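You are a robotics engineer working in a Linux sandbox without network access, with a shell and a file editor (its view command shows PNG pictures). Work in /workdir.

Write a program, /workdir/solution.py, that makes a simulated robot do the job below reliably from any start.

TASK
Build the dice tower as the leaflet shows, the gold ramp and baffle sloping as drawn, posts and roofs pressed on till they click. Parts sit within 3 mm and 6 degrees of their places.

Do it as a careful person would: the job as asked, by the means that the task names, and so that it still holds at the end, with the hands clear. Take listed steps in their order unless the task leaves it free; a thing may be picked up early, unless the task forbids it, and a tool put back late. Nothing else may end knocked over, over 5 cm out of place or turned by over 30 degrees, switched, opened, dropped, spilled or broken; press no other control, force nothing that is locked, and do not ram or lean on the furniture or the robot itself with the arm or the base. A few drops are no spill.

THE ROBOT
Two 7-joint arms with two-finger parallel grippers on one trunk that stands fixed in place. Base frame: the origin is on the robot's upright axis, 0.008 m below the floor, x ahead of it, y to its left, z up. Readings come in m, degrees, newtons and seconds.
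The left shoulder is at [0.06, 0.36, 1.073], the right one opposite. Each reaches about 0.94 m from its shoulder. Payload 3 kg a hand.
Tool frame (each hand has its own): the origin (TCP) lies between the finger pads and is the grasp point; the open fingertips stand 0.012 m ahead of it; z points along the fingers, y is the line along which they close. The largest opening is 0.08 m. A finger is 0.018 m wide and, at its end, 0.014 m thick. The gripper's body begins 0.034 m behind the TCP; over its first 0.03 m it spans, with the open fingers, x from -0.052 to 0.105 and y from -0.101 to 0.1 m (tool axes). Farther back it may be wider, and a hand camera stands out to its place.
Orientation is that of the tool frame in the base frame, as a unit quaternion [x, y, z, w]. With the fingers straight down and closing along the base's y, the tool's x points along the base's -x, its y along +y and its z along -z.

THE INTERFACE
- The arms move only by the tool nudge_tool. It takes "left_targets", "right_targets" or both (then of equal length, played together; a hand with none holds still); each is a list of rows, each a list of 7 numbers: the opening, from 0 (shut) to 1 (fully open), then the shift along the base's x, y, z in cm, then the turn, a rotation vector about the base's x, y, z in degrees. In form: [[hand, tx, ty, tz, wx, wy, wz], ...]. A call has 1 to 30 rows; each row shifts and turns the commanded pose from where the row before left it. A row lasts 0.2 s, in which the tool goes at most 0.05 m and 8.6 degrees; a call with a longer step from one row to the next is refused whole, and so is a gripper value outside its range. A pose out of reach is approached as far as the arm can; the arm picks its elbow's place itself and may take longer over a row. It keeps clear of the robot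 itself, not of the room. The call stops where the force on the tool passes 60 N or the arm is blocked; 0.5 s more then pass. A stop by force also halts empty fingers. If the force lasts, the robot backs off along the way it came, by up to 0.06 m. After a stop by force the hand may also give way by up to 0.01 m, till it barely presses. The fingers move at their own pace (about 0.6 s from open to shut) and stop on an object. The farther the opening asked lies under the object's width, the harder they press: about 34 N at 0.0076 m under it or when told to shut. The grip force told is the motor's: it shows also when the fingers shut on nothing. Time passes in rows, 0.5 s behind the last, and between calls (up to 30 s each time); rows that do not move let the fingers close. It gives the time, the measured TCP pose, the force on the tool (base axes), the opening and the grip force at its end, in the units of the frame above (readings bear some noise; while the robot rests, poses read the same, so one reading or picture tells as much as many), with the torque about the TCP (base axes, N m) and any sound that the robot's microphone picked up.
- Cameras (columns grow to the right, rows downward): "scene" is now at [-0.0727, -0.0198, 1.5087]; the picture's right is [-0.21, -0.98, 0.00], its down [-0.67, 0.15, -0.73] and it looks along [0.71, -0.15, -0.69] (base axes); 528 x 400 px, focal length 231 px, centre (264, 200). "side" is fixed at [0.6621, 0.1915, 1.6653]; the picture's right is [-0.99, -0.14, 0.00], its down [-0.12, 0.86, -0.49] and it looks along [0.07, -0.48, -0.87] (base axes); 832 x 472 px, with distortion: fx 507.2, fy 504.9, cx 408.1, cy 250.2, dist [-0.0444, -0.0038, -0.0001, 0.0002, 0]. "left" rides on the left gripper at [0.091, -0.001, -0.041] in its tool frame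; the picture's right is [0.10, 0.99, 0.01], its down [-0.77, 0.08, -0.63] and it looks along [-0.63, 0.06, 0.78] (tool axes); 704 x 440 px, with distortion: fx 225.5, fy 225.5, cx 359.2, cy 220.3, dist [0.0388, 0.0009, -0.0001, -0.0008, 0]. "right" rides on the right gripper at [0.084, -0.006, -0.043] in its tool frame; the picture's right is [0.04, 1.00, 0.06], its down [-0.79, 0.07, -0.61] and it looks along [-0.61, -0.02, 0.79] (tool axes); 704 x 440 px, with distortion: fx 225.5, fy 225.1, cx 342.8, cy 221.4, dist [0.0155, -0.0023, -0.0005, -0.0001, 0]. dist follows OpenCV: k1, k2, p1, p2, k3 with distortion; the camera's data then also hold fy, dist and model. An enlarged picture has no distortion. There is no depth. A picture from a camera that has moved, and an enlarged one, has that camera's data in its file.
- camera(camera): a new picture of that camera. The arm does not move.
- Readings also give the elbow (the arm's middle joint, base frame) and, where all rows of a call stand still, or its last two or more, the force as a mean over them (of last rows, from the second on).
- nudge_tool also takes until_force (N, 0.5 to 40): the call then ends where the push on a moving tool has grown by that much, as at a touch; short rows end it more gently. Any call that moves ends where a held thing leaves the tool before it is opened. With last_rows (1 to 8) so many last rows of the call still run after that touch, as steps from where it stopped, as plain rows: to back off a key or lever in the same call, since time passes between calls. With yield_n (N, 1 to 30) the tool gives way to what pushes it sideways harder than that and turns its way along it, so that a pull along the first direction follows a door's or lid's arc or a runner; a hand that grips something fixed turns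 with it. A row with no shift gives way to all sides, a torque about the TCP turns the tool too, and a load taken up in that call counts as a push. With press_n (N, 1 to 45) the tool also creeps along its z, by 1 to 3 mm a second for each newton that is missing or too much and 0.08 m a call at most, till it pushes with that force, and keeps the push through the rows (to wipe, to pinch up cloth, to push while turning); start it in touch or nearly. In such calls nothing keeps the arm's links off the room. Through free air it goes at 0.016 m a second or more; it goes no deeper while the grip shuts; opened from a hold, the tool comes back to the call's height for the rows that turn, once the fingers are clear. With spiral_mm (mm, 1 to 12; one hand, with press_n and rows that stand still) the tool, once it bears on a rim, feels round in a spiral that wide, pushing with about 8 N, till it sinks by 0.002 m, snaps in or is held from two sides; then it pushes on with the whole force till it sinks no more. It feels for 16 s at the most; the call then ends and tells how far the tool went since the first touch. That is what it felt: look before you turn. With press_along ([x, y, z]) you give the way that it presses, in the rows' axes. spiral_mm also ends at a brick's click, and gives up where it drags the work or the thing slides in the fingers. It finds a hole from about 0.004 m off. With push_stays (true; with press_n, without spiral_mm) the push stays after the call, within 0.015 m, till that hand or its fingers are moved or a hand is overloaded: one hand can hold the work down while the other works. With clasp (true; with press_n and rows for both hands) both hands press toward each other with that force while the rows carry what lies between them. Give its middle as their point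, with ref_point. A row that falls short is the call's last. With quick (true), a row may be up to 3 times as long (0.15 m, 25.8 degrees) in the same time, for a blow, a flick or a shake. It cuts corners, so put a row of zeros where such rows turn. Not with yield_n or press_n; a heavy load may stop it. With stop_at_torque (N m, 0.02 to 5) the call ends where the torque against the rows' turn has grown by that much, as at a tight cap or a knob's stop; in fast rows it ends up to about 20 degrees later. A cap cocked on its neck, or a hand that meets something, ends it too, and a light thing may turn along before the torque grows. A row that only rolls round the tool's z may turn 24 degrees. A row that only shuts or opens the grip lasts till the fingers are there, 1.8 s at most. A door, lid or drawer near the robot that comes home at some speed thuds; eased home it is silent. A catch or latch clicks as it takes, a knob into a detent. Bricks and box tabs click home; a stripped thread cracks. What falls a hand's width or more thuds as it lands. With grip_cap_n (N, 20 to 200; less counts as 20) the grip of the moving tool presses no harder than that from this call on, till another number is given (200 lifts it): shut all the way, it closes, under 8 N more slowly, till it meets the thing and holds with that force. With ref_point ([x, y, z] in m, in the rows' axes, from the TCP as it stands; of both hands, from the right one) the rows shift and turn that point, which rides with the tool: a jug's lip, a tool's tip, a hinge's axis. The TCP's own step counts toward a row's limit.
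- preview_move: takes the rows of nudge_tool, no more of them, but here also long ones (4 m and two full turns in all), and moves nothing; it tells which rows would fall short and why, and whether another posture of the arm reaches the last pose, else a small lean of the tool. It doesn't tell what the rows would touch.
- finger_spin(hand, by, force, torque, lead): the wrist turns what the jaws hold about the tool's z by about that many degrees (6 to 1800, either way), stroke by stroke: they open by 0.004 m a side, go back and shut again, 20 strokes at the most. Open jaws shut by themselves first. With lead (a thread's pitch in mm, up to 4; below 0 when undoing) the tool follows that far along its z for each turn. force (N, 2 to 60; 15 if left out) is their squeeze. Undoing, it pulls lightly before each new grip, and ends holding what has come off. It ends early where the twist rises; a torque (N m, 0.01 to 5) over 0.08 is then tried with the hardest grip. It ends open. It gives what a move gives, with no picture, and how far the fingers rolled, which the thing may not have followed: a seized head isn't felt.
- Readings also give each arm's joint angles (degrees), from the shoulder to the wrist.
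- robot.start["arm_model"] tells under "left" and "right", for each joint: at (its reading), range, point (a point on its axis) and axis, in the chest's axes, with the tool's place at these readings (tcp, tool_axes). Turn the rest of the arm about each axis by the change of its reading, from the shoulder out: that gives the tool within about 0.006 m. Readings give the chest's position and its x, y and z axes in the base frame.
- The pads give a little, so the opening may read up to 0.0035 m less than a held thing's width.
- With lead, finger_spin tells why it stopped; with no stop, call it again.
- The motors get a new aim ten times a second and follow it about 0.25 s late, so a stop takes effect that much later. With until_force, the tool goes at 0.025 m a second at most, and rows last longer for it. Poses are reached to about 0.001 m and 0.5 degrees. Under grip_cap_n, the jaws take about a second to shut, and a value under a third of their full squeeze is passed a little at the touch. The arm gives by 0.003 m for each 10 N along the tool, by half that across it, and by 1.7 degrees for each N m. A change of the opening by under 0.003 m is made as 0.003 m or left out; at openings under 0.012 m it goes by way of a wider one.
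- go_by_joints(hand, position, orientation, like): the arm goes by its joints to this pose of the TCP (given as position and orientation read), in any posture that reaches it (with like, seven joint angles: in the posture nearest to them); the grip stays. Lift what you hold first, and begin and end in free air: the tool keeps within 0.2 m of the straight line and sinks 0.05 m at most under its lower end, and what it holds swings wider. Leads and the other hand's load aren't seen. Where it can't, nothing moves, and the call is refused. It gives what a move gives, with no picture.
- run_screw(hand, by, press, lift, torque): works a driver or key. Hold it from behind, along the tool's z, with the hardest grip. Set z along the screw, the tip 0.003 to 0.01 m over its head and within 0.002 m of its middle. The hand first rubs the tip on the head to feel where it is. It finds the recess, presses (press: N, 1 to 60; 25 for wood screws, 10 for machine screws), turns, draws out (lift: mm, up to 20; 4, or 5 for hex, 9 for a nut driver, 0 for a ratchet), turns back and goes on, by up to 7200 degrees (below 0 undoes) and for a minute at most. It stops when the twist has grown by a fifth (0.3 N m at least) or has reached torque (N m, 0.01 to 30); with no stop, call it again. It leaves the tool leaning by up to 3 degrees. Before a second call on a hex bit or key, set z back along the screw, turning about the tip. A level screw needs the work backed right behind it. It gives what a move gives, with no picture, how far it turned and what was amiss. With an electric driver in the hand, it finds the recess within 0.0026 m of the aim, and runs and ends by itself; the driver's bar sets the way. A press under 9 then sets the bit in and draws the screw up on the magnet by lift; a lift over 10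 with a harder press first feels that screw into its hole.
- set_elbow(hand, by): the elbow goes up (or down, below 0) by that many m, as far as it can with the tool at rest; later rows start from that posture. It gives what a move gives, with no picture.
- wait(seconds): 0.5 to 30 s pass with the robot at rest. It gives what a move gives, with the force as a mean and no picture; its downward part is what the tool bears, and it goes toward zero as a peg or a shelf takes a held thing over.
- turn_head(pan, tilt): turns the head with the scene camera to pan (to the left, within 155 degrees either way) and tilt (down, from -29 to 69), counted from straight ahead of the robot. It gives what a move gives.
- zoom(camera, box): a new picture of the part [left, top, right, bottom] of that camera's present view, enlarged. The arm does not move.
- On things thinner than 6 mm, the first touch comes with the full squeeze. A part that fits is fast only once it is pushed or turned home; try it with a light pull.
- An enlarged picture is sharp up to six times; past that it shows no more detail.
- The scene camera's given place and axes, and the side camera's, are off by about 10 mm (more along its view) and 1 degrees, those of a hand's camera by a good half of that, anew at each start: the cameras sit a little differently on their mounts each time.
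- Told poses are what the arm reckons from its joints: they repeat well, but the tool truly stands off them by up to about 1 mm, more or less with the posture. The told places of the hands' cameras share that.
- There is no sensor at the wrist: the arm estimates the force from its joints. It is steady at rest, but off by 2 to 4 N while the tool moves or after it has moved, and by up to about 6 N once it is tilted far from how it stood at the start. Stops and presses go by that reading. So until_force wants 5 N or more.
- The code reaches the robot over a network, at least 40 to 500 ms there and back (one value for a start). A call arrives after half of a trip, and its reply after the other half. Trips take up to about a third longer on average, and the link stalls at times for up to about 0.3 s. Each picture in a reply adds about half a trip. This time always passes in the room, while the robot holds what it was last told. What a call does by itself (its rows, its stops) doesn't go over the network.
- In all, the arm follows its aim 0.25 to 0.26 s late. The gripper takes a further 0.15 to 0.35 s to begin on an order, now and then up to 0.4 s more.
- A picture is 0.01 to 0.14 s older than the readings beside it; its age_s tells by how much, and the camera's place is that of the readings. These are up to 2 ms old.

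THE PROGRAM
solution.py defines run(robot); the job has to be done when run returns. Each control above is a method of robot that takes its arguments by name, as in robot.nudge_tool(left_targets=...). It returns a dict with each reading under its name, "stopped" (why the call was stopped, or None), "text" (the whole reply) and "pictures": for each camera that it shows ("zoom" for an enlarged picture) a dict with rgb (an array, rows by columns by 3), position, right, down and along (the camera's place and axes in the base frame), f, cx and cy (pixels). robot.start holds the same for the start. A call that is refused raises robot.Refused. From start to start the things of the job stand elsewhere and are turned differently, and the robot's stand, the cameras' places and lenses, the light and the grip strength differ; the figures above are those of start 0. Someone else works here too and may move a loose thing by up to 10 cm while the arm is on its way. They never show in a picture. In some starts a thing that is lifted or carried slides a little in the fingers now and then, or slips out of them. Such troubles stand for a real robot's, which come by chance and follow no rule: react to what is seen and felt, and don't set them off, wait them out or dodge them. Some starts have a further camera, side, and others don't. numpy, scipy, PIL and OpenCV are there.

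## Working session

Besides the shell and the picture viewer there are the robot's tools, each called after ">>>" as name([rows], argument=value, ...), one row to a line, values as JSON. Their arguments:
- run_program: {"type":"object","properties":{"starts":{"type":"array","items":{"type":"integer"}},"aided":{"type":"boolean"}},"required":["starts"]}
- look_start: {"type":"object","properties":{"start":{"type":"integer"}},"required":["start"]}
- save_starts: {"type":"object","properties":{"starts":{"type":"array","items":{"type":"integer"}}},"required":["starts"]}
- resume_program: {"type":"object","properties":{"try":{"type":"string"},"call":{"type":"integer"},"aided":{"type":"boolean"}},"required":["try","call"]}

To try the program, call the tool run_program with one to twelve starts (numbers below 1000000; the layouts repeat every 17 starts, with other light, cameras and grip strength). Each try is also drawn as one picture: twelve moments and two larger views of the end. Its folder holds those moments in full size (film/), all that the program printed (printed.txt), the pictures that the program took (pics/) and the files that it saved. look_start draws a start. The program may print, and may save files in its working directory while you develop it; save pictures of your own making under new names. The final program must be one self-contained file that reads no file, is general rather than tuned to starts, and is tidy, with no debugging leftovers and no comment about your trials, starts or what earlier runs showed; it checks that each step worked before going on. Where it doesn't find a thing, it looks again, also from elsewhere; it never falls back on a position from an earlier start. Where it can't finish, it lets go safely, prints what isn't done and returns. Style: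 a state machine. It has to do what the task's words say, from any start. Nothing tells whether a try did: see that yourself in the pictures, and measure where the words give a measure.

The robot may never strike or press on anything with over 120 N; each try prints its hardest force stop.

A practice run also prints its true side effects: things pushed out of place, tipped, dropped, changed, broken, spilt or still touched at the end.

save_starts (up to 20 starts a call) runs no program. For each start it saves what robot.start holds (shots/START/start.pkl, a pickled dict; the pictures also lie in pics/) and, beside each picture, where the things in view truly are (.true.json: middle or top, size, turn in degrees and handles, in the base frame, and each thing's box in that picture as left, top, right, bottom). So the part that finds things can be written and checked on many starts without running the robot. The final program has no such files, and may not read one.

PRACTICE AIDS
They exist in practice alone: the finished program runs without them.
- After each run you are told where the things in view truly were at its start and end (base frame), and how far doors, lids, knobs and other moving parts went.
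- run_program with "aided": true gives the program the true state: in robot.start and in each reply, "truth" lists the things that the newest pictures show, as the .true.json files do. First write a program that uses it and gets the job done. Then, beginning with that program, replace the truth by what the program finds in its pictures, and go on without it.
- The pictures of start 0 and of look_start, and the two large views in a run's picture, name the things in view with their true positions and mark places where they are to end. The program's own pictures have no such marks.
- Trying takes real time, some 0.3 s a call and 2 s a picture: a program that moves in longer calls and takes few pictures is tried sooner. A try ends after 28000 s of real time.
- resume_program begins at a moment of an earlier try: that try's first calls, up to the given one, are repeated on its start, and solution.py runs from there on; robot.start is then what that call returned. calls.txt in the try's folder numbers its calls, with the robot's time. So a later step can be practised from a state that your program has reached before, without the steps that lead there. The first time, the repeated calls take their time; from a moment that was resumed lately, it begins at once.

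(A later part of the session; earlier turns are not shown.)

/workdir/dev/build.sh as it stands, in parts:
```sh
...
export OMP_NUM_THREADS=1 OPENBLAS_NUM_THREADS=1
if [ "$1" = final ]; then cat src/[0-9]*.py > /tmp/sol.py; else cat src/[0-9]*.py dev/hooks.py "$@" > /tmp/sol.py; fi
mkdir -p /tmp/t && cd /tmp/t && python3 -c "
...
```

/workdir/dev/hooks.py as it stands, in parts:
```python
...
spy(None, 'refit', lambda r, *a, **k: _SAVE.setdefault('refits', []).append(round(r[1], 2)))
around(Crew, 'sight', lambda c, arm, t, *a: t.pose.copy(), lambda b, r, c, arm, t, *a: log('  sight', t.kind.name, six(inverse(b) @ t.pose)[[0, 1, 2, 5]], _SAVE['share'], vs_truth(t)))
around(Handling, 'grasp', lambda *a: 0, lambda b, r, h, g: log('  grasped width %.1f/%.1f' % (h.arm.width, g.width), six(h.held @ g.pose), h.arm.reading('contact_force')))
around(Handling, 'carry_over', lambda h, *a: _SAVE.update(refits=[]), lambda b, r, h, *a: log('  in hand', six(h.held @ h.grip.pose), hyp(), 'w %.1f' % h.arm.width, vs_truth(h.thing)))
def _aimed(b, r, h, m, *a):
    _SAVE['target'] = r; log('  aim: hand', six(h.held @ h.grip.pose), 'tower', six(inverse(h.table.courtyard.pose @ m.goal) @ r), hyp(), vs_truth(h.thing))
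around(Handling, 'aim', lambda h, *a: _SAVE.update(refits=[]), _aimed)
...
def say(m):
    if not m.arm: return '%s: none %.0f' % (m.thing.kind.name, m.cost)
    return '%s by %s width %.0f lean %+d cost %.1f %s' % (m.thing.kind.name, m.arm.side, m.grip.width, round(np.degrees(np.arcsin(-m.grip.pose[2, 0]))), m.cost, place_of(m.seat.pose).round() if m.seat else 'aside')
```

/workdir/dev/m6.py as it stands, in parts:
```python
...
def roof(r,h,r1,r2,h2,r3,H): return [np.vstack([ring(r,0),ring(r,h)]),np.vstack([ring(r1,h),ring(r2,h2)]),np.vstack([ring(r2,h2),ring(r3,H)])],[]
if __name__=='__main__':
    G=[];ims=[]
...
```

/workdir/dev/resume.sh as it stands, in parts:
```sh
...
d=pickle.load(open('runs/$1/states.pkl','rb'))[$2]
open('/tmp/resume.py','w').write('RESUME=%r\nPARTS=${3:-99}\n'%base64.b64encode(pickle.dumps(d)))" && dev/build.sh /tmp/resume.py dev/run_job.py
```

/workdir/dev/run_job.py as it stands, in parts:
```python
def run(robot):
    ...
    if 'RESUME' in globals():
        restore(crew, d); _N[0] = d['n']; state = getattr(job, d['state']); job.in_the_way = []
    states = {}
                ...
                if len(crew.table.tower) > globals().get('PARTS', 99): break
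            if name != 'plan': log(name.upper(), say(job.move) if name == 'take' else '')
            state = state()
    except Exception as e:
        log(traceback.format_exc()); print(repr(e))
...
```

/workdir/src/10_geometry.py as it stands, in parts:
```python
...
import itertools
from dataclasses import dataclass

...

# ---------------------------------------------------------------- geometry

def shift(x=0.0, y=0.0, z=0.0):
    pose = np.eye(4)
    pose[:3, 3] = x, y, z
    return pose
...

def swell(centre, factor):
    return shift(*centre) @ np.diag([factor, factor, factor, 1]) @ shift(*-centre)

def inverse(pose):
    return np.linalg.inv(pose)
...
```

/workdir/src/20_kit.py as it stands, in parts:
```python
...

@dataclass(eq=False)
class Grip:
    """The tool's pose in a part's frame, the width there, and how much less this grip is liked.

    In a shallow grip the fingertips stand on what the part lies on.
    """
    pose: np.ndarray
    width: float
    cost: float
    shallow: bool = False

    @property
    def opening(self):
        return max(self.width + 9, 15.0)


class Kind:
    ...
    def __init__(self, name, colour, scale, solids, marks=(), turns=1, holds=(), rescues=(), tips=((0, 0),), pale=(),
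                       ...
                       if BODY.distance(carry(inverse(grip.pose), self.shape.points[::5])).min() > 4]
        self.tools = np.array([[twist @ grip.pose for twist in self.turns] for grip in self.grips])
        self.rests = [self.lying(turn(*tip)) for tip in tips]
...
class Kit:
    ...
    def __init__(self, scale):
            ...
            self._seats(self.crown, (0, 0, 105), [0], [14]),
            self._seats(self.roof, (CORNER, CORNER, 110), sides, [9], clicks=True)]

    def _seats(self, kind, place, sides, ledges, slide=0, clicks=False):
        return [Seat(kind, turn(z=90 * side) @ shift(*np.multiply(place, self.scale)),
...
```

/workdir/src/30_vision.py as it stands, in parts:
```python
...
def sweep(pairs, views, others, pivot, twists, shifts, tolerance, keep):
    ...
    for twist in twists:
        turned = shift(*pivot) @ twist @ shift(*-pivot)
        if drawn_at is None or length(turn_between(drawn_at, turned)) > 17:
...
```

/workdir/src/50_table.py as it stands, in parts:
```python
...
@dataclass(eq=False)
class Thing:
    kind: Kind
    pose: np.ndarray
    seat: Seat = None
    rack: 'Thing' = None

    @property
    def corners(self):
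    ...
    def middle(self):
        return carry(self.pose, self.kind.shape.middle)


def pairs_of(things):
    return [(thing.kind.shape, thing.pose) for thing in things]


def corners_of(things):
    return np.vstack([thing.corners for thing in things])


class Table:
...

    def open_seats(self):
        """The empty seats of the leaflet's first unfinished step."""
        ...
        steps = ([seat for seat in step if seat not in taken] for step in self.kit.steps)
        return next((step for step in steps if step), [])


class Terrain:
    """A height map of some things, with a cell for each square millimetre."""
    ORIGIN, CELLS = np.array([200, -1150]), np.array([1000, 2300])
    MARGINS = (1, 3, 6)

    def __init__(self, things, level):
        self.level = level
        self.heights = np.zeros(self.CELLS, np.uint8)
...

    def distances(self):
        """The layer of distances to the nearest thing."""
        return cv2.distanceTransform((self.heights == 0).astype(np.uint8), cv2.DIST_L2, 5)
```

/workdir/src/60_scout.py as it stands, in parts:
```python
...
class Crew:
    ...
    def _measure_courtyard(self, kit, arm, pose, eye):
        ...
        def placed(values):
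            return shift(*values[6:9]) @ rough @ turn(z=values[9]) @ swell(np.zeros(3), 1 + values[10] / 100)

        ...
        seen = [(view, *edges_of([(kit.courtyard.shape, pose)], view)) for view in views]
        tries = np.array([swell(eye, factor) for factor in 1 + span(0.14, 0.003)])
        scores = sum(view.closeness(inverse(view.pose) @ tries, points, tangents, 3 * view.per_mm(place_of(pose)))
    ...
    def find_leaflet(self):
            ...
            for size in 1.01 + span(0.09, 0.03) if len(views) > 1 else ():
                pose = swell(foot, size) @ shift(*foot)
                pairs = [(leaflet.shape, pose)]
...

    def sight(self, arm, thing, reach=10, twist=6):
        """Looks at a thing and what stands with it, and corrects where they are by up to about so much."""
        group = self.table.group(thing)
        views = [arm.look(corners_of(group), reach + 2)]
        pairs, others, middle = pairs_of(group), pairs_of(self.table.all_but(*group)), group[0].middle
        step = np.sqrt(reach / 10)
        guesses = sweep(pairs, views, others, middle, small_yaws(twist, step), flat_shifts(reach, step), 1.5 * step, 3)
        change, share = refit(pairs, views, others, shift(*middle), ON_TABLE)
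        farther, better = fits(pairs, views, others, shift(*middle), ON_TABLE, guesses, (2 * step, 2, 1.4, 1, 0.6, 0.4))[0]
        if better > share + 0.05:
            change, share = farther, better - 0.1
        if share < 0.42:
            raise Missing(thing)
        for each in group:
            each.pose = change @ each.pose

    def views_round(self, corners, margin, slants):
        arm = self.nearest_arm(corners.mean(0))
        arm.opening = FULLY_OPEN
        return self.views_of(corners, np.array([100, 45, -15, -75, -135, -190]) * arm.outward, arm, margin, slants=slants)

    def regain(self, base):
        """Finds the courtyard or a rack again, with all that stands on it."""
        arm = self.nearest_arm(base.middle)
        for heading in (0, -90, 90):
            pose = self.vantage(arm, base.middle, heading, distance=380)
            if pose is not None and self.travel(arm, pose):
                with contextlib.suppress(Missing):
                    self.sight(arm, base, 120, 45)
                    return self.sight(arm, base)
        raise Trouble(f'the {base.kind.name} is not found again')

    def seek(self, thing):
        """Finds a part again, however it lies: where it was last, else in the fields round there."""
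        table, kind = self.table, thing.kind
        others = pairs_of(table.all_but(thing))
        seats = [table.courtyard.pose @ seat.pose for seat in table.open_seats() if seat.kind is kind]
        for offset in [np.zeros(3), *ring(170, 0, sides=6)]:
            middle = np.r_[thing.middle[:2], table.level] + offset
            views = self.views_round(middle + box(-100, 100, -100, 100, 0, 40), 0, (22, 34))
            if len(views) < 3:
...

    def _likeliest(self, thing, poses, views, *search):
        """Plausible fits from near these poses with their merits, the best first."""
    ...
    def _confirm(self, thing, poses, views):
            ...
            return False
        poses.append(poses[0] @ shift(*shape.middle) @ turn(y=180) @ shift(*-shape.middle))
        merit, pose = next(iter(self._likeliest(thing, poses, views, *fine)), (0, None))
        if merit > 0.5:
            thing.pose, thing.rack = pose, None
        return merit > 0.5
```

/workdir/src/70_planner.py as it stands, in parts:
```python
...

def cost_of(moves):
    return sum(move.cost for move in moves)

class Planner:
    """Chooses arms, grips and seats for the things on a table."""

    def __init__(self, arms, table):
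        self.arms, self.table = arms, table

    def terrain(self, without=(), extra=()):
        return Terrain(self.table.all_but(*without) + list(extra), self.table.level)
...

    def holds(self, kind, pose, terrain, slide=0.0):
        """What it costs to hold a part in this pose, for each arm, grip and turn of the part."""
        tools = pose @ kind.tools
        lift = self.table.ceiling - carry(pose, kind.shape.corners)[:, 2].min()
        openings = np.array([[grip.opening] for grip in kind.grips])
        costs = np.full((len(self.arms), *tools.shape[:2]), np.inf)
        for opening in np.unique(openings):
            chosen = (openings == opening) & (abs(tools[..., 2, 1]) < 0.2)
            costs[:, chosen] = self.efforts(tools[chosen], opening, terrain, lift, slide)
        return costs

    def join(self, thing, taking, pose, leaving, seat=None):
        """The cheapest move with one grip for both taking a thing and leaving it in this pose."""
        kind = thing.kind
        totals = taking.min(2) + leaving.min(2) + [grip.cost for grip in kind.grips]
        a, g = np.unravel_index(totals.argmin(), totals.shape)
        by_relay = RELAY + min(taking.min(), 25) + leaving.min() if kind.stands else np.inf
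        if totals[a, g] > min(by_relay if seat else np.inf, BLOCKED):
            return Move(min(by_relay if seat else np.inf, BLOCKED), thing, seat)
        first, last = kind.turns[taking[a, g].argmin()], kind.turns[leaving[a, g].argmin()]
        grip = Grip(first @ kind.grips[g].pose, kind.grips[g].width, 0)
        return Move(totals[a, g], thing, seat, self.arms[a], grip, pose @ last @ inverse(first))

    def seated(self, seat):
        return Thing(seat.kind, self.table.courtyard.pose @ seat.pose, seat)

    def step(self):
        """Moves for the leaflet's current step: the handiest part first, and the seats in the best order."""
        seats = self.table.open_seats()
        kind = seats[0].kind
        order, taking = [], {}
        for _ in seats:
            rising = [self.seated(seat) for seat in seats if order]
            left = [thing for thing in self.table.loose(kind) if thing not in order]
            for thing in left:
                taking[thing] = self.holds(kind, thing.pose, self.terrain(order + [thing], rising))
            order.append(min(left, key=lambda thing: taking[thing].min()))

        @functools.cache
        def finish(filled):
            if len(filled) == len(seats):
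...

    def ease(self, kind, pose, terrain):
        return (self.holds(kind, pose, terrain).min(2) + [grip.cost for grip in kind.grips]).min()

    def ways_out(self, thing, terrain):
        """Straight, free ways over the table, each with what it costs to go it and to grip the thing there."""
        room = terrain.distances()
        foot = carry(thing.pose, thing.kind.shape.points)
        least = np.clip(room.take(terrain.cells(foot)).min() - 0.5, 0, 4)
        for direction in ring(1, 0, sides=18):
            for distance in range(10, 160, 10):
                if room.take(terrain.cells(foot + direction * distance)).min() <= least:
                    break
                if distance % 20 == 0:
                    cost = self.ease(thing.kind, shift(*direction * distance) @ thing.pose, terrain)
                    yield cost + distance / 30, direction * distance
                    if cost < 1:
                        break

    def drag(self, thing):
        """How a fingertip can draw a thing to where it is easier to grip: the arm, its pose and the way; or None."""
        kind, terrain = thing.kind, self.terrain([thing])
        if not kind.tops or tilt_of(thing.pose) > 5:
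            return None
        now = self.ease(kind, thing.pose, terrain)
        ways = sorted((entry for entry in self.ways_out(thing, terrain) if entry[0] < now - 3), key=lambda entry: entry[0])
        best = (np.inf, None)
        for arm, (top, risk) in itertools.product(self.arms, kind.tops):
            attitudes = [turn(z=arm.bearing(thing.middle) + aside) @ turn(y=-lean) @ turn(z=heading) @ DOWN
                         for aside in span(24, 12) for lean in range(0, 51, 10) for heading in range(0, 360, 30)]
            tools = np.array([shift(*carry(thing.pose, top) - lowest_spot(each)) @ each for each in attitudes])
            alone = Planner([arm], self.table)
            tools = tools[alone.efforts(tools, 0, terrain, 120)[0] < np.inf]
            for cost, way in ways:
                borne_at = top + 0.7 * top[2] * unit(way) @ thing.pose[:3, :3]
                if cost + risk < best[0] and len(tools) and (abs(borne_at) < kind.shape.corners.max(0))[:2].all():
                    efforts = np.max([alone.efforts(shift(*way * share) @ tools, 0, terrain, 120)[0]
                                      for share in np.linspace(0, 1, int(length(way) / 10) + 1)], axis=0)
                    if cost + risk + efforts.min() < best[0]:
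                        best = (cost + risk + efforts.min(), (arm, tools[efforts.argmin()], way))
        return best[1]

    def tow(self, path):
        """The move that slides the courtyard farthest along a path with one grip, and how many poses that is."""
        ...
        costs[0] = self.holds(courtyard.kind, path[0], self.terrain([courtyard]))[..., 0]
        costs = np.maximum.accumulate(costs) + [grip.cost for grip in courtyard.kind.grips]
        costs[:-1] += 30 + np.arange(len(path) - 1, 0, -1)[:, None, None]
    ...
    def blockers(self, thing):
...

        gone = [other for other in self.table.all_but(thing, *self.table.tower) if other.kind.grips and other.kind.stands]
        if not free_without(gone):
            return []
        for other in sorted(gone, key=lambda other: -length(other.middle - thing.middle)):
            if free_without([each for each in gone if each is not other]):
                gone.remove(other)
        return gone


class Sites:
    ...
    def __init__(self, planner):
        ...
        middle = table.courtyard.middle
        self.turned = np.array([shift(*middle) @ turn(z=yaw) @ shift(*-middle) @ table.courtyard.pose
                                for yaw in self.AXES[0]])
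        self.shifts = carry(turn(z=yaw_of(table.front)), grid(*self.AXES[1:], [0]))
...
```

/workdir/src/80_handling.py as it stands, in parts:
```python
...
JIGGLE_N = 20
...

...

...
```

View /workdir/start0/pics/000_side.png

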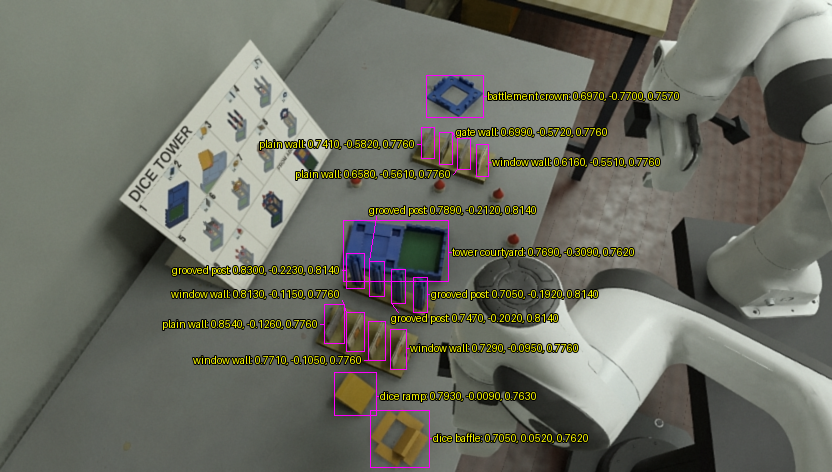

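```bash
cd /workdir && cat dev/off.py dev/t_site.py dev/lg.sh dev/stat.py dev/show.py dev/run_drop.py; ls runs | tail -40; df -h . | tail -1
```

```text
import os
os.environ.setdefault('OMP_NUM_THREADS','1'); os.environ.setdefault('OPENBLAS_NUM_THREADS','1')
import sys,glob,pickle,time,json
sys.path.insert(0,'/workdir/dev')
import numpy as np, cv2
from tools import load_pic, tile
from PIL import Image
np.set_printoptions(suppress=True, precision=2, linewidth=200)
for _f in sorted(glob.glob('/workdir/src/*.py')): exec(compile(open(_f).read(),_f,'exec'),globals())
def rundir(r): return r if r.startswith('/') else '/workdir/runs/'+r
def metas(r): return {m['n']:m for m in pickle.load(open(rundir(r)+'/views.pkl','rb'))}
def picfile(r,n): return glob.glob(rundir(r)+'/pics/%03d_*.png'%n)[0]
def view_of(r,n,M=None):
    m=(M or metas(r))[n]; p=dict(m,rgb=np.ascontiguousarray(cv2.imdecode(np.frombuffer(m['jpg'],np.uint8),1)[...,::-1]))
    v=View(p,m['pose'],fingers_at(m['tool'],m['width']),m['white']); v.n=n; v.meta=m; v.rgb=p['rgb']; return v
def table_of(r,name='table.pkl'):
    d=pickle.load(open(rundir(r)+'/'+name,'rb')); return table_from(d)
_kits={}
def table_from(d):
    if d['scale'] not in _kits: _kits[d['scale']]=Kit(d['scale'])
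    kit=_kits[d['scale']]; kinds={k.name:k for k in vars(kit).values() if isinstance(k,Kind)}; seats=sum(kit.steps,[])
    t=Table(kit,d['things'][0][1]); t.level=d['level']; t.front=d['front']
    t.things+= [Thing(kinds[n],p,None if s is None else seats[s]) for n,p,s,rk in d['things'][1:]]
    for x,(n,p,s,rk) in zip(t.things,d['things']):
        if rk and rk is not True: x.rack=t.things[rk]
    t.saved=d
    return t
def draw(v,pairs=(),others=(),col=(255,0,0),im=None):
    im=(v.rgb.copy() if im is None else im)
    if pairs:
        P,_=edges_of(pairs,v,others,most=5000)
        for u in v.project(P):
            cv2.circle(im,(int(round(u[0]*8)),int(round(u[1]*8))),4,col,-1,cv2.LINE_AA,3)
    cv2.putText(im,str(v.n),(3,14),0,.5,(255,255,0),1)
    return im
class _R: start=pickle.load(open('/workdir/shots/0/start.pkl','rb'))
def fake_arms(): return [Arm(_R,'right'),Arm(_R,'left')]
def layout(n): return table_from(pickle.load(open('/workdir/dev/tables/%d.pkl'%n,'rb')))
def say(m):
    if not m.arm: return '%s:%s'%(m.thing.kind.name[:2],'BLOCKED' if m.cost>=BLOCKED else 'relay%.0f'%m.cost)
    lean=np.degrees(np.arcsin(-m.grip.pose[2,0]))
    return '%s:%s%s%+d/%.0f'%(m.thing.kind.name[:2],m.arm.side[0].upper(),'e' if m.grip.width>55 else '',round(lean),m.cost)
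def topmap(t,extra=(),k=0.7,label=''):
    im=np.full((int(560*k),int(1400*k),3),235,np.uint8)
    f=lambda P:np.c_[(520-P[:,1])*k,(1020-P[:,0])*k].round().astype(np.int32)
    col={'red':(200,30,30),'blue':(40,70,180),'green':(60,150,160),'warm':(220,180,80)}
    for x in t.things:
        for s in x.kind.shape.solids:
            c=(90,90,90) if 'wall' in x.kind.name and 'rack' not in x.kind.name else col[x.kind.colour]
            h=cv2.convexHull(f(carry(x.pose,s))); cv2.fillConvexPoly(im,h,c); cv2.polylines(im,[h],True,(0,0,0),1)
        if x.kind.name=='ramp': cv2.line(im,*map(tuple,f(carry(x.pose,[(17,-25,0),(17,25,0)])).tolist()),(0,0,0),2)
    for p,c in extra: cv2.polylines(im,[f(carry(p,rectangle(-146,56,-56,56)*t.kit.scale)),f(carry(p,rectangle(-56,56,-56,56)*t.kit.scale))],True,c,1)
    if t.front is not None: cv2.polylines(im,[f(carry(t.front,[(0,-900,0),(0,900,0)]))],False,(0,0,0),1)
    for y in (360,-360):
        for r in (740,790,870): cv2.polylines(im,[f(ring(r,0,60,y,200))],True,(170,170,170),1)
    cv2.putText(im,label,(5,20),0,.7,(0,0,0),2)
    return im
def shown(r,ns,cols=3,out='/tmp/v.png',overlay=True,k=1.0):
    M=metas(r); ims=[]
    for n in ns:
        v=view_of(r,n,M); t=table_from(M[n]['table']) if 'table' in M[n] and overlay else None
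        im=draw(v,pairs_of(t.things) if t else ())
        ims.append(cv2.resize(im,None,fx=k,fy=k,interpolation=cv2.INTER_AREA))
    tile(ims,cols,out)
exec(open('/workdir/dev/off.py').read())
arms=fake_arms()
_r=Planner.rehearse
def reh(self,p):
    m=_r(self,p); acc.append(round(cost_of(m))); return m
Planner.rehearse=reh
for n in map(int,sys.argv[1:]):
    t=layout(n); P=Planner(arms,t); t0=time.time(); S=Sites(P); t1=time.time(); acc=[]; path=S.best_path(); t2=time.time()
    mv=_r(P,path[-1]); x=t.loose(t.kit.ramp)[0]; extra=''
    if P.ease(x.kind,x.pose,P.terrain([x]))>7:
        d=P.drag(x); extra='drag %s %s'%(d[0].side,d[2].round()) if d else 'blockers %s'%[b.kind.name for b in P.blockers(x)]
    print(n,acc,'path',len(path),'roofs',len(S.in_the_way(path)),'r',[round(length((place_of(path[-1])-a.shoulder)[:2])) for a in arms],'%.0fs %.0fs'%(t1-t0,t2-t1),extra,'\n   ',' '.join(map(say,mv)),flush=True)
    Image.fromarray(topmap(t,[(p,(255,170,170)) for p in path[::3]]+[(path[-1],(200,0,0))],.5,str(n))).save('/tmp/site%02d.png'%n)
#!/bin/bash
# lg.sh run from to [grep -v pattern]
awk -v a=$2 -v b=$3 '{s=$0; gsub(/[\[\]]/," ",s); split(s,f," "); if ($0 !~ /^\[/) {if (on) print} else {on=(f[1]+0>=a && f[1]+0<=b); if (on) print}}' /workdir/runs/$1/log.txt | sed -e 's/^\[ *\([0-9]*\) *[0-9]*s\]/\1/; s/  */ /g; s/\[ /[/g; s/ \]/]/g; s/stopped in row \([0-9]*\).*changed[^|]*/row \1/; s/\([0-9]\.[0-9]\)[0-9]\( -\?[0-9]\+\.[0-9]*\)\{0\}\b\(XX\)/\1/g; s/vs truth/T/; s/until_force/uf/' | grep -Ev "${4:-^$}" | cut -c1-200
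import re,sys,glob
# stat.py runprefix : one line per run: per part: aims, stop heights
for d in sorted(glob.glob('/workdir/runs/%s*'%sys.argv[1]),key=lambda s:int(s.split('start')[1])):
    try: L=open(d+'/log.txt').read()
    except OSError: continue
    out=[]
    for blk in re.split(r'\] TAKE ',L)[1:]:
        m=re.match(r'(\w\w)[\w ]* by (\w)\w+ width (\d+) lean (\S+) cost (\S+) (\S+)',blk)
        if not m: continue
        hs=[float(x.split()[2]) for x in re.findall(r"until_force': \d+\} \w+ at \[([^\]]*)\]",blk)]
        tag=m[1]+('e' if int(m[3])>55 else '')+m[2].upper()+(m[4] if m[4]!='+0' else '')
        out.append(tag+('>aside' if m[6]=='aside' else ':'+'/'.join('%.0f'%h if abs(h)>9 else '%.1f'%h for h in hs[:5]))+('!' if 'TROUBLE' in blk else ''))
    print(d.split('/')[-1][4:],' '.join(out))
exec(open('/workdir/dev/off.py').read())
# show.py run overlay(0/1) cols n...
shown(sys.argv[1],list(map(int,sys.argv[4:])),int(sys.argv[3]),overlay=sys.argv[2]=='1')
def run(robot):
    robot = Counting(robot)
    job = _SAVE['job'] = Job(robot); crew = _SAVE['crew'] = job.crew
    cases = []
    try:
        crew.survey(); t = crew.table; kit = t.kit
        rng = np.random.default_rng(int(t.level * 1000))
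        walls = lambda: t.loose(kit.gate, kit.plain, kit.window)
        racks = t.loose(kit.wall_rack)
        todo = [rng.choice(t.group(r)[1:]) for r in racks] + t.loose(kit.ramp) + [rng.choice(t.loose(kit.roof))] + t.loose(kit.baffle, kit.crown)
        todo += list(rng.choice(t.loose(kit.post), 2, replace=False))
        for r, w in zip(racks, todo[:2]): todo.append(max(t.group(r)[1:], key=lambda x: length(x.middle - w.middle)))
        for thing in todo:
            p = job.planner; kind = thing.kind
            c = p.holds(kind, thing.pose, p.terrain([thing])); m = p.join(thing, c, thing.pose, c)
            if not m.arm: log('no grip', kind.name); continue
            log('TAKE', kind.name); h = job.handling = Handling(crew, m.arm, thing); arm = m.arm
            try: h.take(m.grip)
            except Trouble: arm.set_fingers(m.grip.opening); continue
            old = shift(z=-20) @ thing.pose
            arm.rise(rng.uniform(20, 90), 28); arm.set_fingers(m.grip.opening)
            t.things.remove(thing); mid = np.r_[thing.middle[:2], t.level]
            region = np.vstack([mid + box(-100, 100, -100, 100, 0, 30), carry(old, kind.shape.corners)])
            arm.opening = 80; ns = []
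            for heading in np.array([100, 45, -15, -75, -135, -190]) * arm.outward:
                pose = crew.vantage(arm, mid + [0, 0, 20], heading, slants=(22, 34))
                if pose is not None and crew.travel(arm, pose): ns.append(arm.look(region, 0).n)
            cases.append((kind.name, old, ns)); log('dropped', kind.name, ns, vs_truth(thing))
    except Exception as e:
        log(traceback.format_exc()); print(repr(e))
    print('cases', len(cases), 'calls', _N[0], 'secs', round(time.time() - _T0))
    pickle.dump(cases, open('cases.pkl', 'wb')); pickle.dump(_SAVE['views'], open('views.pkl', 'wb'))
010_start16
010_start26
011_start0
011_start26
012_start0
012_start26
013_start0
013_start1
013_start10
013_start11
013_start12
013_start2
013_start3
013_start4
013_start5
013_start6
013_start7
013_start8
014_start0
015_start0
015_start5
015_start6
015_start9
016_start1
016_start10
016_start11
016_start12
016_start13
016_start14
016_start15
016_start16
016_start2
016_start3
016_start7
016_start8
017_start16
018_start0
018_start14
018_start3
018_start8
/dev/vda        252G  3.5G   78G   5% /
```

```bash
cd /workdir && cp -r src /tmp/src_before && cat > /tmp/e.py <<'EOF'
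exec(open('/workdir/dev/sub.py').read())
# ---- geometry
between('10','def swell','def inverse','''def about(point, change):
    """The change made about this point rather than the origin."""
    return shift(*point) @ change @ shift(*-point)


def swell(factor):
    return np.diag([factor, factor, factor, 1.0])


''')
sub('30','turned = shift(*pivot) @ twist @ shift(*-pivot)','turned = about(pivot, twist)')
sub('60','swell(np.zeros(3), 1 + values[10] / 100)','swell(1 + values[10] / 100)')
sub('60','swell(eye, factor)','about(eye, swell(factor))')
sub('60','swell(foot, size) @ shift(*foot)','shift(*foot) @ swell(size)')
sub('60','poses[0] @ shift(*shape.middle) @ turn(y=180) @ shift(*-shape.middle)','poses[0] @ about(shape.middle, turn(y=180))')
sub('70','''np.array([shift(*middle) @ turn(z=yaw) @ shift(*-middle) @ table.courtyard.pose
                                for yaw in self.AXES[0]])''','''np.array([about(middle, turn(z=yaw)) @ table.courtyard.pose for yaw in self.AXES[0]])''')
sub('20','''            self._seats(self.roof, (CORNER, CORNER, 110), sides, [9], clicks=True)]
''','''            self._seats(self.roof, (CORNER, CORNER, 110), sides, [9], clicks=True)]
        self.parts = [step[0].kind for step in self.steps]
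''')
open('/workdir/src/35_search.py','a').write('''

def settled(shape, pose, level):
    """The pose laid flat on the table if it nearly is so, else as it is."""
    axis = pose[:3, abs(pose[2, :3]).argmax()]
    tip = np.degrees(np.cross(axis * np.sign(axis[2]), UP))
    flat = about(carry(pose, shape.middle), turn(*tip)) @ pose
    gap = carry(flat, shape.corners)[:, 2].min() - level
    return shift(z=-gap) @ flat if length(tip) < 250 / shape.radius and abs(gap) < 1.5 else pose
''')
sub('10','''# ---------------------------------------------------------------- geometry
''','''# ---------------------------------------------------------------- geometry

UP = np.array([0.0, 0.0, 1.0])

''')
# ---- table
sub('50','''class Thing:
    kind: Kind''','''class Thing:
    """A thing on the table. A stray is a part that had to be sought."""
    kind: Kind''')
sub('50','''    rack: 'Thing' = None
''','''    rack: 'Thing' = None
    stray: bool = False
''')
sub('50','''        return next((step for step in steps if step), [])
''','''        return next((step for step in steps if step), [])

    def seat_under(self, thing):
        """The open seat in which a thing sits, or None."""
        for seat, twist in itertools.product(self.open_seats(), thing.kind.turns):
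            seated = Thing(seat.kind, self.courtyard.pose @ seat.pose @ twist)
            if seat.kind is thing.kind and length(seated.corners - thing.corners).max() < 3:
                return seat
        return None
''')
between('50','    def distances(self):',None,'''    def distances(self):
        """The layer of distances to the nearest thing; below zero within one."""
        outside, inside = (cv2.distanceTransform(mask.astype(np.uint8), cv2.DIST_L2, 5)
                           for mask in (self.heights == 0, self.heights > 0))
        return outside - np.maximum(inside - 1, 0)
''')
# ---- scout
between('60','    def sight(self','    def _likeliest','''    def sight(self, arm, thing, reach=10, twist=6):
        """Looks at a thing and what stands with it, and corrects their place by up to about so much, if they are there."""
        group = self.table.group(thing)
        views = [arm.look(corners_of(group), reach + 2)]
        pairs, others, middle = pairs_of(group), pairs_of(self.table.all_but(*group)), group[0].middle
        step = np.sqrt(reach / 10)
        guesses = sweep(pairs, views, others, middle, small_yaws(twist, step), flat_shifts(reach, step), 1.5 * step, 3)
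        change, share = refit(pairs, views, others, shift(*middle), ON_TABLE)
        farther, better = fits(pairs, views, others, shift(*middle), ON_TABLE, guesses, (2 * step, 2, 1.4, 1, 0.6, 0.4))[0]
        if better > share + 0.05:
            change, share = farther, better - 0.1
        for each in group if share > 0.42 else ():
            each.pose = change @ each.pose
        return share > 0.42

    def visits(self, thing, **how):
        """Yields an arm each time that its camera has come to another side of a thing."""
        arm = self.nearest_arm(thing.middle)
        arm.opening = FULLY_OPEN
        for heading in (0, -90, 90):
            pose = self.vantage(arm, thing.middle, heading, **how)
            if pose is not None and self.travel(arm, pose):
                yield arm

    def views_round(self, corners, margin, slants):
        arm = self.nearest_arm(corners.mean(0))
        arm.opening = FULLY_OPEN
        return self.views_of(corners, np.array([100, 45, -15, -75, -135, -190]) * arm.outward, arm, margin, slants=slants)

    def sees_seated(self, arm, thing):
        """Whether a part shows in its seat, from where the arm is or else from another side."""
        others = pairs_of(self.table.all_but(thing))
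        return any(self.sight(each, thing) and presence(*pairs_of([thing]), [each.look(thing.corners)], others) > 0.5
                   for each in itertools.chain([arm], self.visits(thing)))

    def roll_call(self, doubtful):
        """Looks at everything again and seeks the parts that aren't there; the doubtful one in any case."""
        table, kit = self.table, self.table.kit
        for base in table.loose(kit.courtyard, kit.post_rack, kit.wall_rack):
            if not any(self.sight(arm, base, 120, 45) and self.sight(arm, base) for arm in self.visits(base, distance=360)):
                raise Trouble(f'the {base.kind.name} is not found again')
        for part in sorted(table.loose(*kit.parts), key=lambda part: part is not doubtful):
            if part is doubtful or not (part.rack or any(self.sight(arm, part) for arm in self.visits(part))):
                fields = [part.middle + offset for offset in [np.zeros(3), *ring(170, 0, sides=6)]]
                if not any(self.seek(part, field) for field in fields):
                    raise Trouble(f'the {part.kind.name} is not found again')

    def seek(self, thing, near):
        """Looks for a part, however it lies, in the field round a point. Returns whether it is there."""
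        table, kind = self.table, thing.kind
        others = pairs_of(table.all_but(thing))
        middle = np.r_[near[:2], table.level]
        views = self.views_round(middle + box(-100, 100, -100, 100, 0, 40), 0, (22, 34))
        if len(views) < 3:
            return False
        points, scores = edges_in_space(views, middle + flat_shifts(130, CELL / 2), others)
        voted = list(votes(kind, points, scores, table.level)) if len(points) else []
        poses = distinct(voted, kind.shape.middle, 9, 8)
        poses += distinct([vote for vote in voted if tilt_of(vote[1]) < 25], kind.shape.middle, 9, 3)
        poses += [thing.pose] + [table.courtyard.pose @ seat.pose for seat in table.open_seats() if seat.kind is kind]
        found = self._likeliest(thing, poses, views, [np.eye(4)], cube(12, 1.5), (3, 2, 1.4, 1, 0.7))
        return self._confirm(thing, distinct(found, kind.shape.middle, 4, 4), views)

''')
sub('60','thing.pose, thing.rack = pose, None','thing.pose, thing.rack, thing.stray = settled(shape, pose, self.table.level), None, True')
# ---- planner
between('70','@dataclass\nclass Move','def cost_of','''@dataclass
class Move:
    """A thing's way to a goal, which for a seat lies in the courtyard's frame.

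    With a grip of no width the thing is drawn along. Without an arm there is no direct way.
    """
    cost: float
    thing: Thing
    seat: Seat = None
    arm: Arm = None
    grip: Grip = None
    goal: np.ndarray = None


''')
between('70','class Planner','    def terrain','''class Planner:
    """Chooses arms, grips and seats for the things on a table. With anyhow, rescue grips and all rests count too."""

    def __init__(self, arms, table, anyhow=False):
        self.arms, self.table, self.anyhow = arms, table, anyhow

''')
between('70','    def holds(self','    def ease(self','''    def holds(self, kind, pose, terrain, slide=0.0):
        """What it costs to hold a part in this pose, for each arm, grip and turn of the part."""
        tools = pose @ kind.tools
        tools[[grip.shallow for grip in kind.grips], :, 2, 3] += 3
        lift = self.table.ceiling - carry(pose, kind.shape.corners)[:, 2].min()
        usable = (abs(tools[..., 2, 1]) < 0.5) & (tools[..., 2, 2] < -0.45)
        usable[kind.usual:] &= self.anyhow
        openings = np.array([[grip.opening] for grip in kind.grips])
        costs = np.full((len(self.arms), *usable.shape), np.inf)
        for opening in np.unique(openings):
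            chosen = usable & (openings == opening)
            costs[:, chosen] = self.efforts(tools[chosen], opening, terrain, lift, slide)
        return costs + 20 * tools[..., 2, 1] ** 2

    def join(self, thing, taking, pose, leaving, seat=None):
        """The cheapest move with one grip for both taking a thing and leaving it in this pose."""
        kind = thing.kind
        totals = taking.min(2) + leaving.min(2) + kind.costs
        a, g = np.unravel_index(totals.argmin(), totals.shape)
        if totals[a, g] > BLOCKED:
            return Move(BLOCKED, thing, seat)
        first, last = kind.turns[taking[a, g].argmin()], kind.turns[leaving[a, g].argmin()]
        grip = replace(kind.grips[g], pose=first @ kind.grips[g].pose)
        return Move(totals[a, g], thing, seat, self.arms[a], grip, pose @ last @ inverse(first))

    def seated(self, seat):
        return Thing(seat.kind, self.table.courtyard.pose @ seat.pose, seat)

    def direct(self, thing, taking, seat, terrain):
        """The move straight to a seat, unless a stop on the table seems better."""
        leaving = self.holds(thing.kind, self.seated(seat).pose, terrain, seat.slide)
        by_relay = RELAY + min(taking.min(), 25) + leaving.min() if thing.kind.stands else np.inf
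        move = self.join(thing, taking, seat.pose, leaving, seat)
        return move if move.cost < by_relay else Move(by_relay, thing, seat)

    def step(self, first=None):
        """The moves of the leaflet's current step, for each seat to begin with; the handiest parts go first."""
        seats = self.table.open_seats()
        kind = seats[0].kind
        order, taking = [], {}
        for _ in seats:
            rising = [self.seated(seat) for seat in seats if order]
            left = [thing for thing in self.table.loose(kind) if thing not in order]
            for thing in left:
                taking[thing] = self.holds(kind, thing.pose, self.terrain(order + [thing], rising))
            order.append(first if first in left else min(left, key=lambda thing: taking[thing].min()))

        @functools.cache
        def ways(filled):
            if len(filled) == len(seats):
                return [[]]
            thing = order[len(filled)]
            terrain = self.terrain(order[:len(filled) + 1], map(self.seated, filled))
            return [[self.direct(thing, taking[thing], seat, terrain)] + min(ways(filled | {seat}), key=cost_of)
                    for seat in seats if seat not in filled]

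        return ways(frozenset())

    def rehearse(self, site):
        """All the moves that are left, if the courtyard stood at this site."""
        table, moves = self.table.copy(), []
        table.put_courtyard(site)
        while table.open_seats():
            for move in min(Planner(self.arms, table).step(), key=cost_of):
                move.thing.seat = move.seat
                moves.append(move)
            table.put_courtyard(site)
        return moves

    def spots(self, radius, terrain, most):
        """Roomy places on the table within easy reach, well apart from each other."""
        table = self.table
        across = carry(inverse(table.front), corners_of(table.things))[:, 1]
        points = carry(table.front, grid(np.arange(radius + 20, 300, 10), np.arange(across.min(), across.max(), 10), [0]))
        room = terrain.distances().take(terrain.cells(points)) - radius
        reaches = np.array([length((points - arm.shoulder)[:, :2]) for arm in self.arms])
        merit = np.minimum(room, 70) + 20 * (reaches < 740).sum(0)
        chosen = []
        for k in np.argsort(-merit):
            if room[k] > 12 and reaches[:, k].min() < 760 and all(length(points[k] - spot) > 60 for spot in chosen):
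                chosen.append(points[k])
        return chosen[:most]

    def stops(self, thing, terrain, keep_free):
        """Yields poses to leave a thing in on the table, with the costs of leaving it so and of taking it again.

        A thing that is let go with a small tilt rights itself.
        """
        kind = thing.kind
        radius = kind.shape.radius if self.anyhow else length(kind.shape.corners[:, :2]).max()
        spots = self.spots(radius, self.terrain([thing], keep_free), 8 if self.anyhow else 14)
        for spot, rest in itertools.product(spots, kind.rests if self.anyhow else kind.rests[:kind.stands]):
            tilt = tilt_of(rest)
            for yaw in range(0, 360 if tilt > 1 else 360 // len(kind.turns), 30):
                place = shift(*spot) @ turn(z=yaw)
                leaving = self.holds(kind, place @ rest, terrain, 8 * (tilt > 45))
                again = self.holds(kind, place @ (rest if tilt > 45 else kind.rests[0]), terrain) if tilt > 1 else leaving
                yield place @ rest, leaving + length((spot - thing.middle)[:2]) / 300 + tilt / 3 * (tilt < 45), again

    def route(self, thing, ends=(), keep_free=()):
        """The first move on a thing's best way to one of the ends, which are seats with what each costs later on.

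        On the way it may be left on the table and gripped anew. With no ends it stays there.
        """
        kind, terrain = thing.kind, self.terrain([thing])
        taking = self.holds(kind, thing.pose, terrain)
        stops = list(self.stops(thing, terrain, keep_free)) if taking.min() < np.inf else []
        finals = [(seat.pose, self.holds(kind, self.seated(seat).pose, terrain, seat.slide) + later, seat)
                  for seat, later in ends]
        goals = finals
        for _ in range(4 if ends else 1):
            onward = np.min([leaving.min(2) for _, leaving, _ in goals] or [0], axis=0) + kind.costs
            goals = finals + [(pose, leaving + RELAY + (again.min(2) + onward).min(), None) for pose, leaving, again in stops]
        return min((self.join(thing, taking, *goal) for goal in goals), key=lambda move: move.cost,
                   default=Move(BLOCKED, thing))

''')
between('70','    def ease(self','    def tow(self','''    def ease(self, kind, pose, terrain):
        return (self.holds(kind, pose, terrain).min(2) + kind.costs).min()

    def ways_out(self, thing, terrain):
        """Straight, free ways over the table, each with what it costs to go it and to grip the thing there."""
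        room, front = terrain.distances(), self.table.front
        foot = carry(thing.pose, thing.kind.shape.points)
        least = np.clip(room.take(terrain.cells(foot)).min() - 1.2, -3, 4)
        for direction in ring(1, 0, sides=20) @ front[:3, :3].T:
            for distance in range(10, 160, 10):
                there = foot + direction * distance
                if room.take(terrain.cells(there)).min() <= least or carry(inverse(front), there.mean(0))[0] < 30:
                    break
                if distance % 20 == 0:
                    cost = self.ease(thing.kind, shift(*direction * distance) @ thing.pose, terrain)
                    yield cost + distance / 30, direction * distance
                    if cost < 1:
                        break

    def drag(self, thing):
        """The move in which a fingertip draws a thing that is hard to grip to where that is easier."""
        kind, terrain = thing.kind, self.terrain([thing])
        best, now = Move(BLOCKED, thing), self.ease(kind, thing.pose, terrain)
        if now < (16 if self.anyhow else 7) or not thing.tops:
            return best
        ways = sorted((entry for entry in self.ways_out(thing, terrain) if entry[0] < now - 3), key=lambda entry: entry[0])
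        footprint = cv2.convexHull(thing.corners[:, :2].astype(np.float32))
        for arm, (top, risk) in itertools.product(self.arms, thing.tops):
            attitudes = [turn(z=arm.bearing(thing.middle) + aside) @ turn(y=-lean) @ turn(z=heading) @ DOWN
                         for aside in span(24, 12) for lean in range(0, 51, 10) for heading in range(0, 360, 30)]
            tools = np.array([shift(*top - lowest_spot(each)) @ each for each in attitudes])
            alone = Planner([arm], self.table)
            tools = tools[alone.efforts(tools, 0, terrain, 120)[0] < np.inf]
            for cost, way in ways:
                borne_at = top + 0.7 * (top[2] - self.table.level) * unit(way)
                if cost + risk < best.cost and len(tools) and cv2.pointPolygonTest(footprint, borne_at[:2], False) > 0:
                    efforts = cost + risk + np.max([alone.efforts(shift(*way * share) @ tools, 0, terrain, 120)[0]
                                                    for share in np.linspace(0, 1, int(length(way) / 10) + 1)], axis=0)
                    if efforts.min() < best.cost:
                        grip = Grip(inverse(thing.pose) @ tools[efforts.argmin()], 0, 0)
                        best = Move(efforts.min(), thing, None, arm, grip, shift(*way) @ thing.pose)
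        return best

''')
sub('70','[grip.cost for grip in courtyard.kind.grips]','courtyard.kind.costs')
sub('70','''        gone = [other for other in self.table.all_but(thing, *self.table.tower) if other.kind.grips and other.kind.stands]
        if not free_without(gone):
            return []
        for other in sorted(gone, key=lambda other: -length(other.middle - thing.middle)):
            if free_without([each for each in gone if each is not other]):
                gone.remove(other)
        return gone
''','''        gone = [other for other in self.table.loose(*self.table.kit.parts)
                if other is not thing and (other.kind.stands or self.anyhow)]
        if not free_without(gone):
            return []
        for other in sorted(gone, key=lambda other: (other.kind.stands, -length(other.middle - thing.middle))):
            if free_without([each for each in gone if each is not other]):
                gone.remove(other)
        return gone

    def proposals(self):
        """Yields moves that would get on with the leaflet's current step, the likeliest first."""
        planners = self, Planner(self.arms, self.table, anyhow=True)
        things = sorted((move.thing for move in self.step()[0]), key=lambda thing: not thing.stray)
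        for thing in things:
            ways = sorted(self.step(thing), key=cost_of)
            least = min(cost_of(way[1:]) for way in ways)
            ends = [(way[0].seat, cost_of(way[1:]) - least) for way in ways]
            for planner in planners:
                yield planner.drag(thing)
                yield ways[0][0]
                yield planner.route(thing, ends)
                for blocker, mover in itertools.product(planner.blockers(thing), planners):
                    yield mover.route(blocker)
                    yield mover.drag(blocker)
''')
sub('20','''        self.tools = np.array(''','''        self.costs = np.array([grip.cost for grip in self.grips])
        self.tools = np.array(''')
sub('10','from dataclasses import dataclass','from dataclasses import dataclass, replace')
sub('50','''        return carry(self.pose, self.kind.shape.middle)
''','''        return carry(self.pose, self.kind.shape.middle)

    @property
    def tops(self):
        """The places by which a fingertip can draw the thing along, with how much less each is liked."""
        if tilt_of(self.pose) < 5:
            return [(carry(self.pose, point), cost) for point, cost in self.kind.tops]
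        top = np.r_[self.middle[:2], self.corners[:, 2].max()]
        return [(top, 0)] if self.kind.shape.distance(carry(inverse(self.pose), [top]))[0] < 1.5 else []
''')
# ---- handling
between('80','class Missing','class Handling','')
sub('80','DOWNWARD = [0, 0, -1]\n','')
sub('80','(np.array(DOWNWARD), pads[:3, 2])','(-UP, pads[:3, 2])')
between('80','class Handling','    def steer','''class Handling:
    """One arm at work on one move. Held is the thing's pose in the tool's frame, and origin where it was lifted."""

    def __init__(self, crew, move):
        self.crew, self.table, self.move = crew, crew.table, move
        self.arm, self.thing, self.grip = move.arm, move.thing, move.grip
        self.gripped = self.held = self.origin = None
        self.arm.clicked = False

    @property
    def goal(self):
        return self.table.courtyard.pose @ self.move.goal if self.move.seat else self.move.goal

    def sight(self, thing):
        if not self.crew.sight(self.arm, thing):
            raise Trouble(f'the {thing.kind.name} is not where it was')

''')
sub('80','shift(*at + gain * off) @ turn(*gain * 0.75 * twist) @ shift(*-at) @ pose','shift(*gain * off) @ about(at, turn(*gain * 0.75 * twist)) @ pose')
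between('80','    def approach(self','    def tool_for','''    def approach(self):
        """Brings the fingertips just over the thing and above the grip, looking on the way."""
        arm, thing, grip = self.arm, self.thing, self.grip.pose
        self.crew.travel(arm, self.crew.cruising(thing.pose @ grip))
        self.sight(thing)
        closing = (thing.pose @ grip)[:3, 1] * bool(self.grip.width)
        above = (UP - closing * closing[2]) / (1 - closing[2] ** 2)
        clear = thing.corners[:, 2].max() - carry(thing.pose @ grip, FINGER.corners)[:, 2].min()
        if not arm.glide(shift(*above * (clear + 12)) @ thing.pose @ grip):
            raise Trouble(f'something is in the way to the {thing.kind.name}')
        self.sight(thing)
        self.steer(shift(*above * (clear + 4)) @ thing.pose @ grip, place_of(PADS), 0.8)

    def grasp(self):
        arm, thing, grip = self.arm, self.thing, self.grip
        arm.opening = grip.opening
        self.approach()
        tool = thing.pose @ grip.pose
        if not arm.glide(shift(z=-5 * grip.shallow) @ tool, 3, until_force=TOUCH_N) and arm.pose[2, 3] > tool[2, 3] + 2:
            raise Trouble(f'the fingers touch something on the way down to the {thing.kind.name}')
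        if grip.shallow:
            arm.rise(0.5)
        else:
            self.steer(tool, place_of(PADS), 0.5)
        arm.set_fingers(0)
        astray = inverse(arm.pose) @ tool
        self.held = self.gripped = (shift(astray[0, 3], 0, astray[2, 3]) @ turn(y=turn_between(np.eye(4), astray)[1])
                                    @ inverse(grip.pose))
        self.feel()

    def feel(self):
        """Makes sure that the thing is still between the fingers."""
        self.thing.pose = self.arm.pose @ self.held
        if not -6 < self.arm.width - self.grip.width < 2.5 or self.arm.width < 1:
            raise Trouble(f'the fingers do not hold the {self.thing.kind.name}')

    def take(self):
        """Grips the thing and draws it out of what it may stand in."""
        self.grasp()
        self.origin, self.thing.rack = self.thing.pose, None
        out = self.origin[:3, 2] if tilt_of(self.origin) < 25 else UP
        self.arm.glide(shift(*20 * out) @ self.arm.pose, 4)
        self.feel()

    def let_go(self):
        arm = self.arm
        if self.held is not None:
            self.thing.pose, self.held, self.origin = arm.pose @ self.held, None, None
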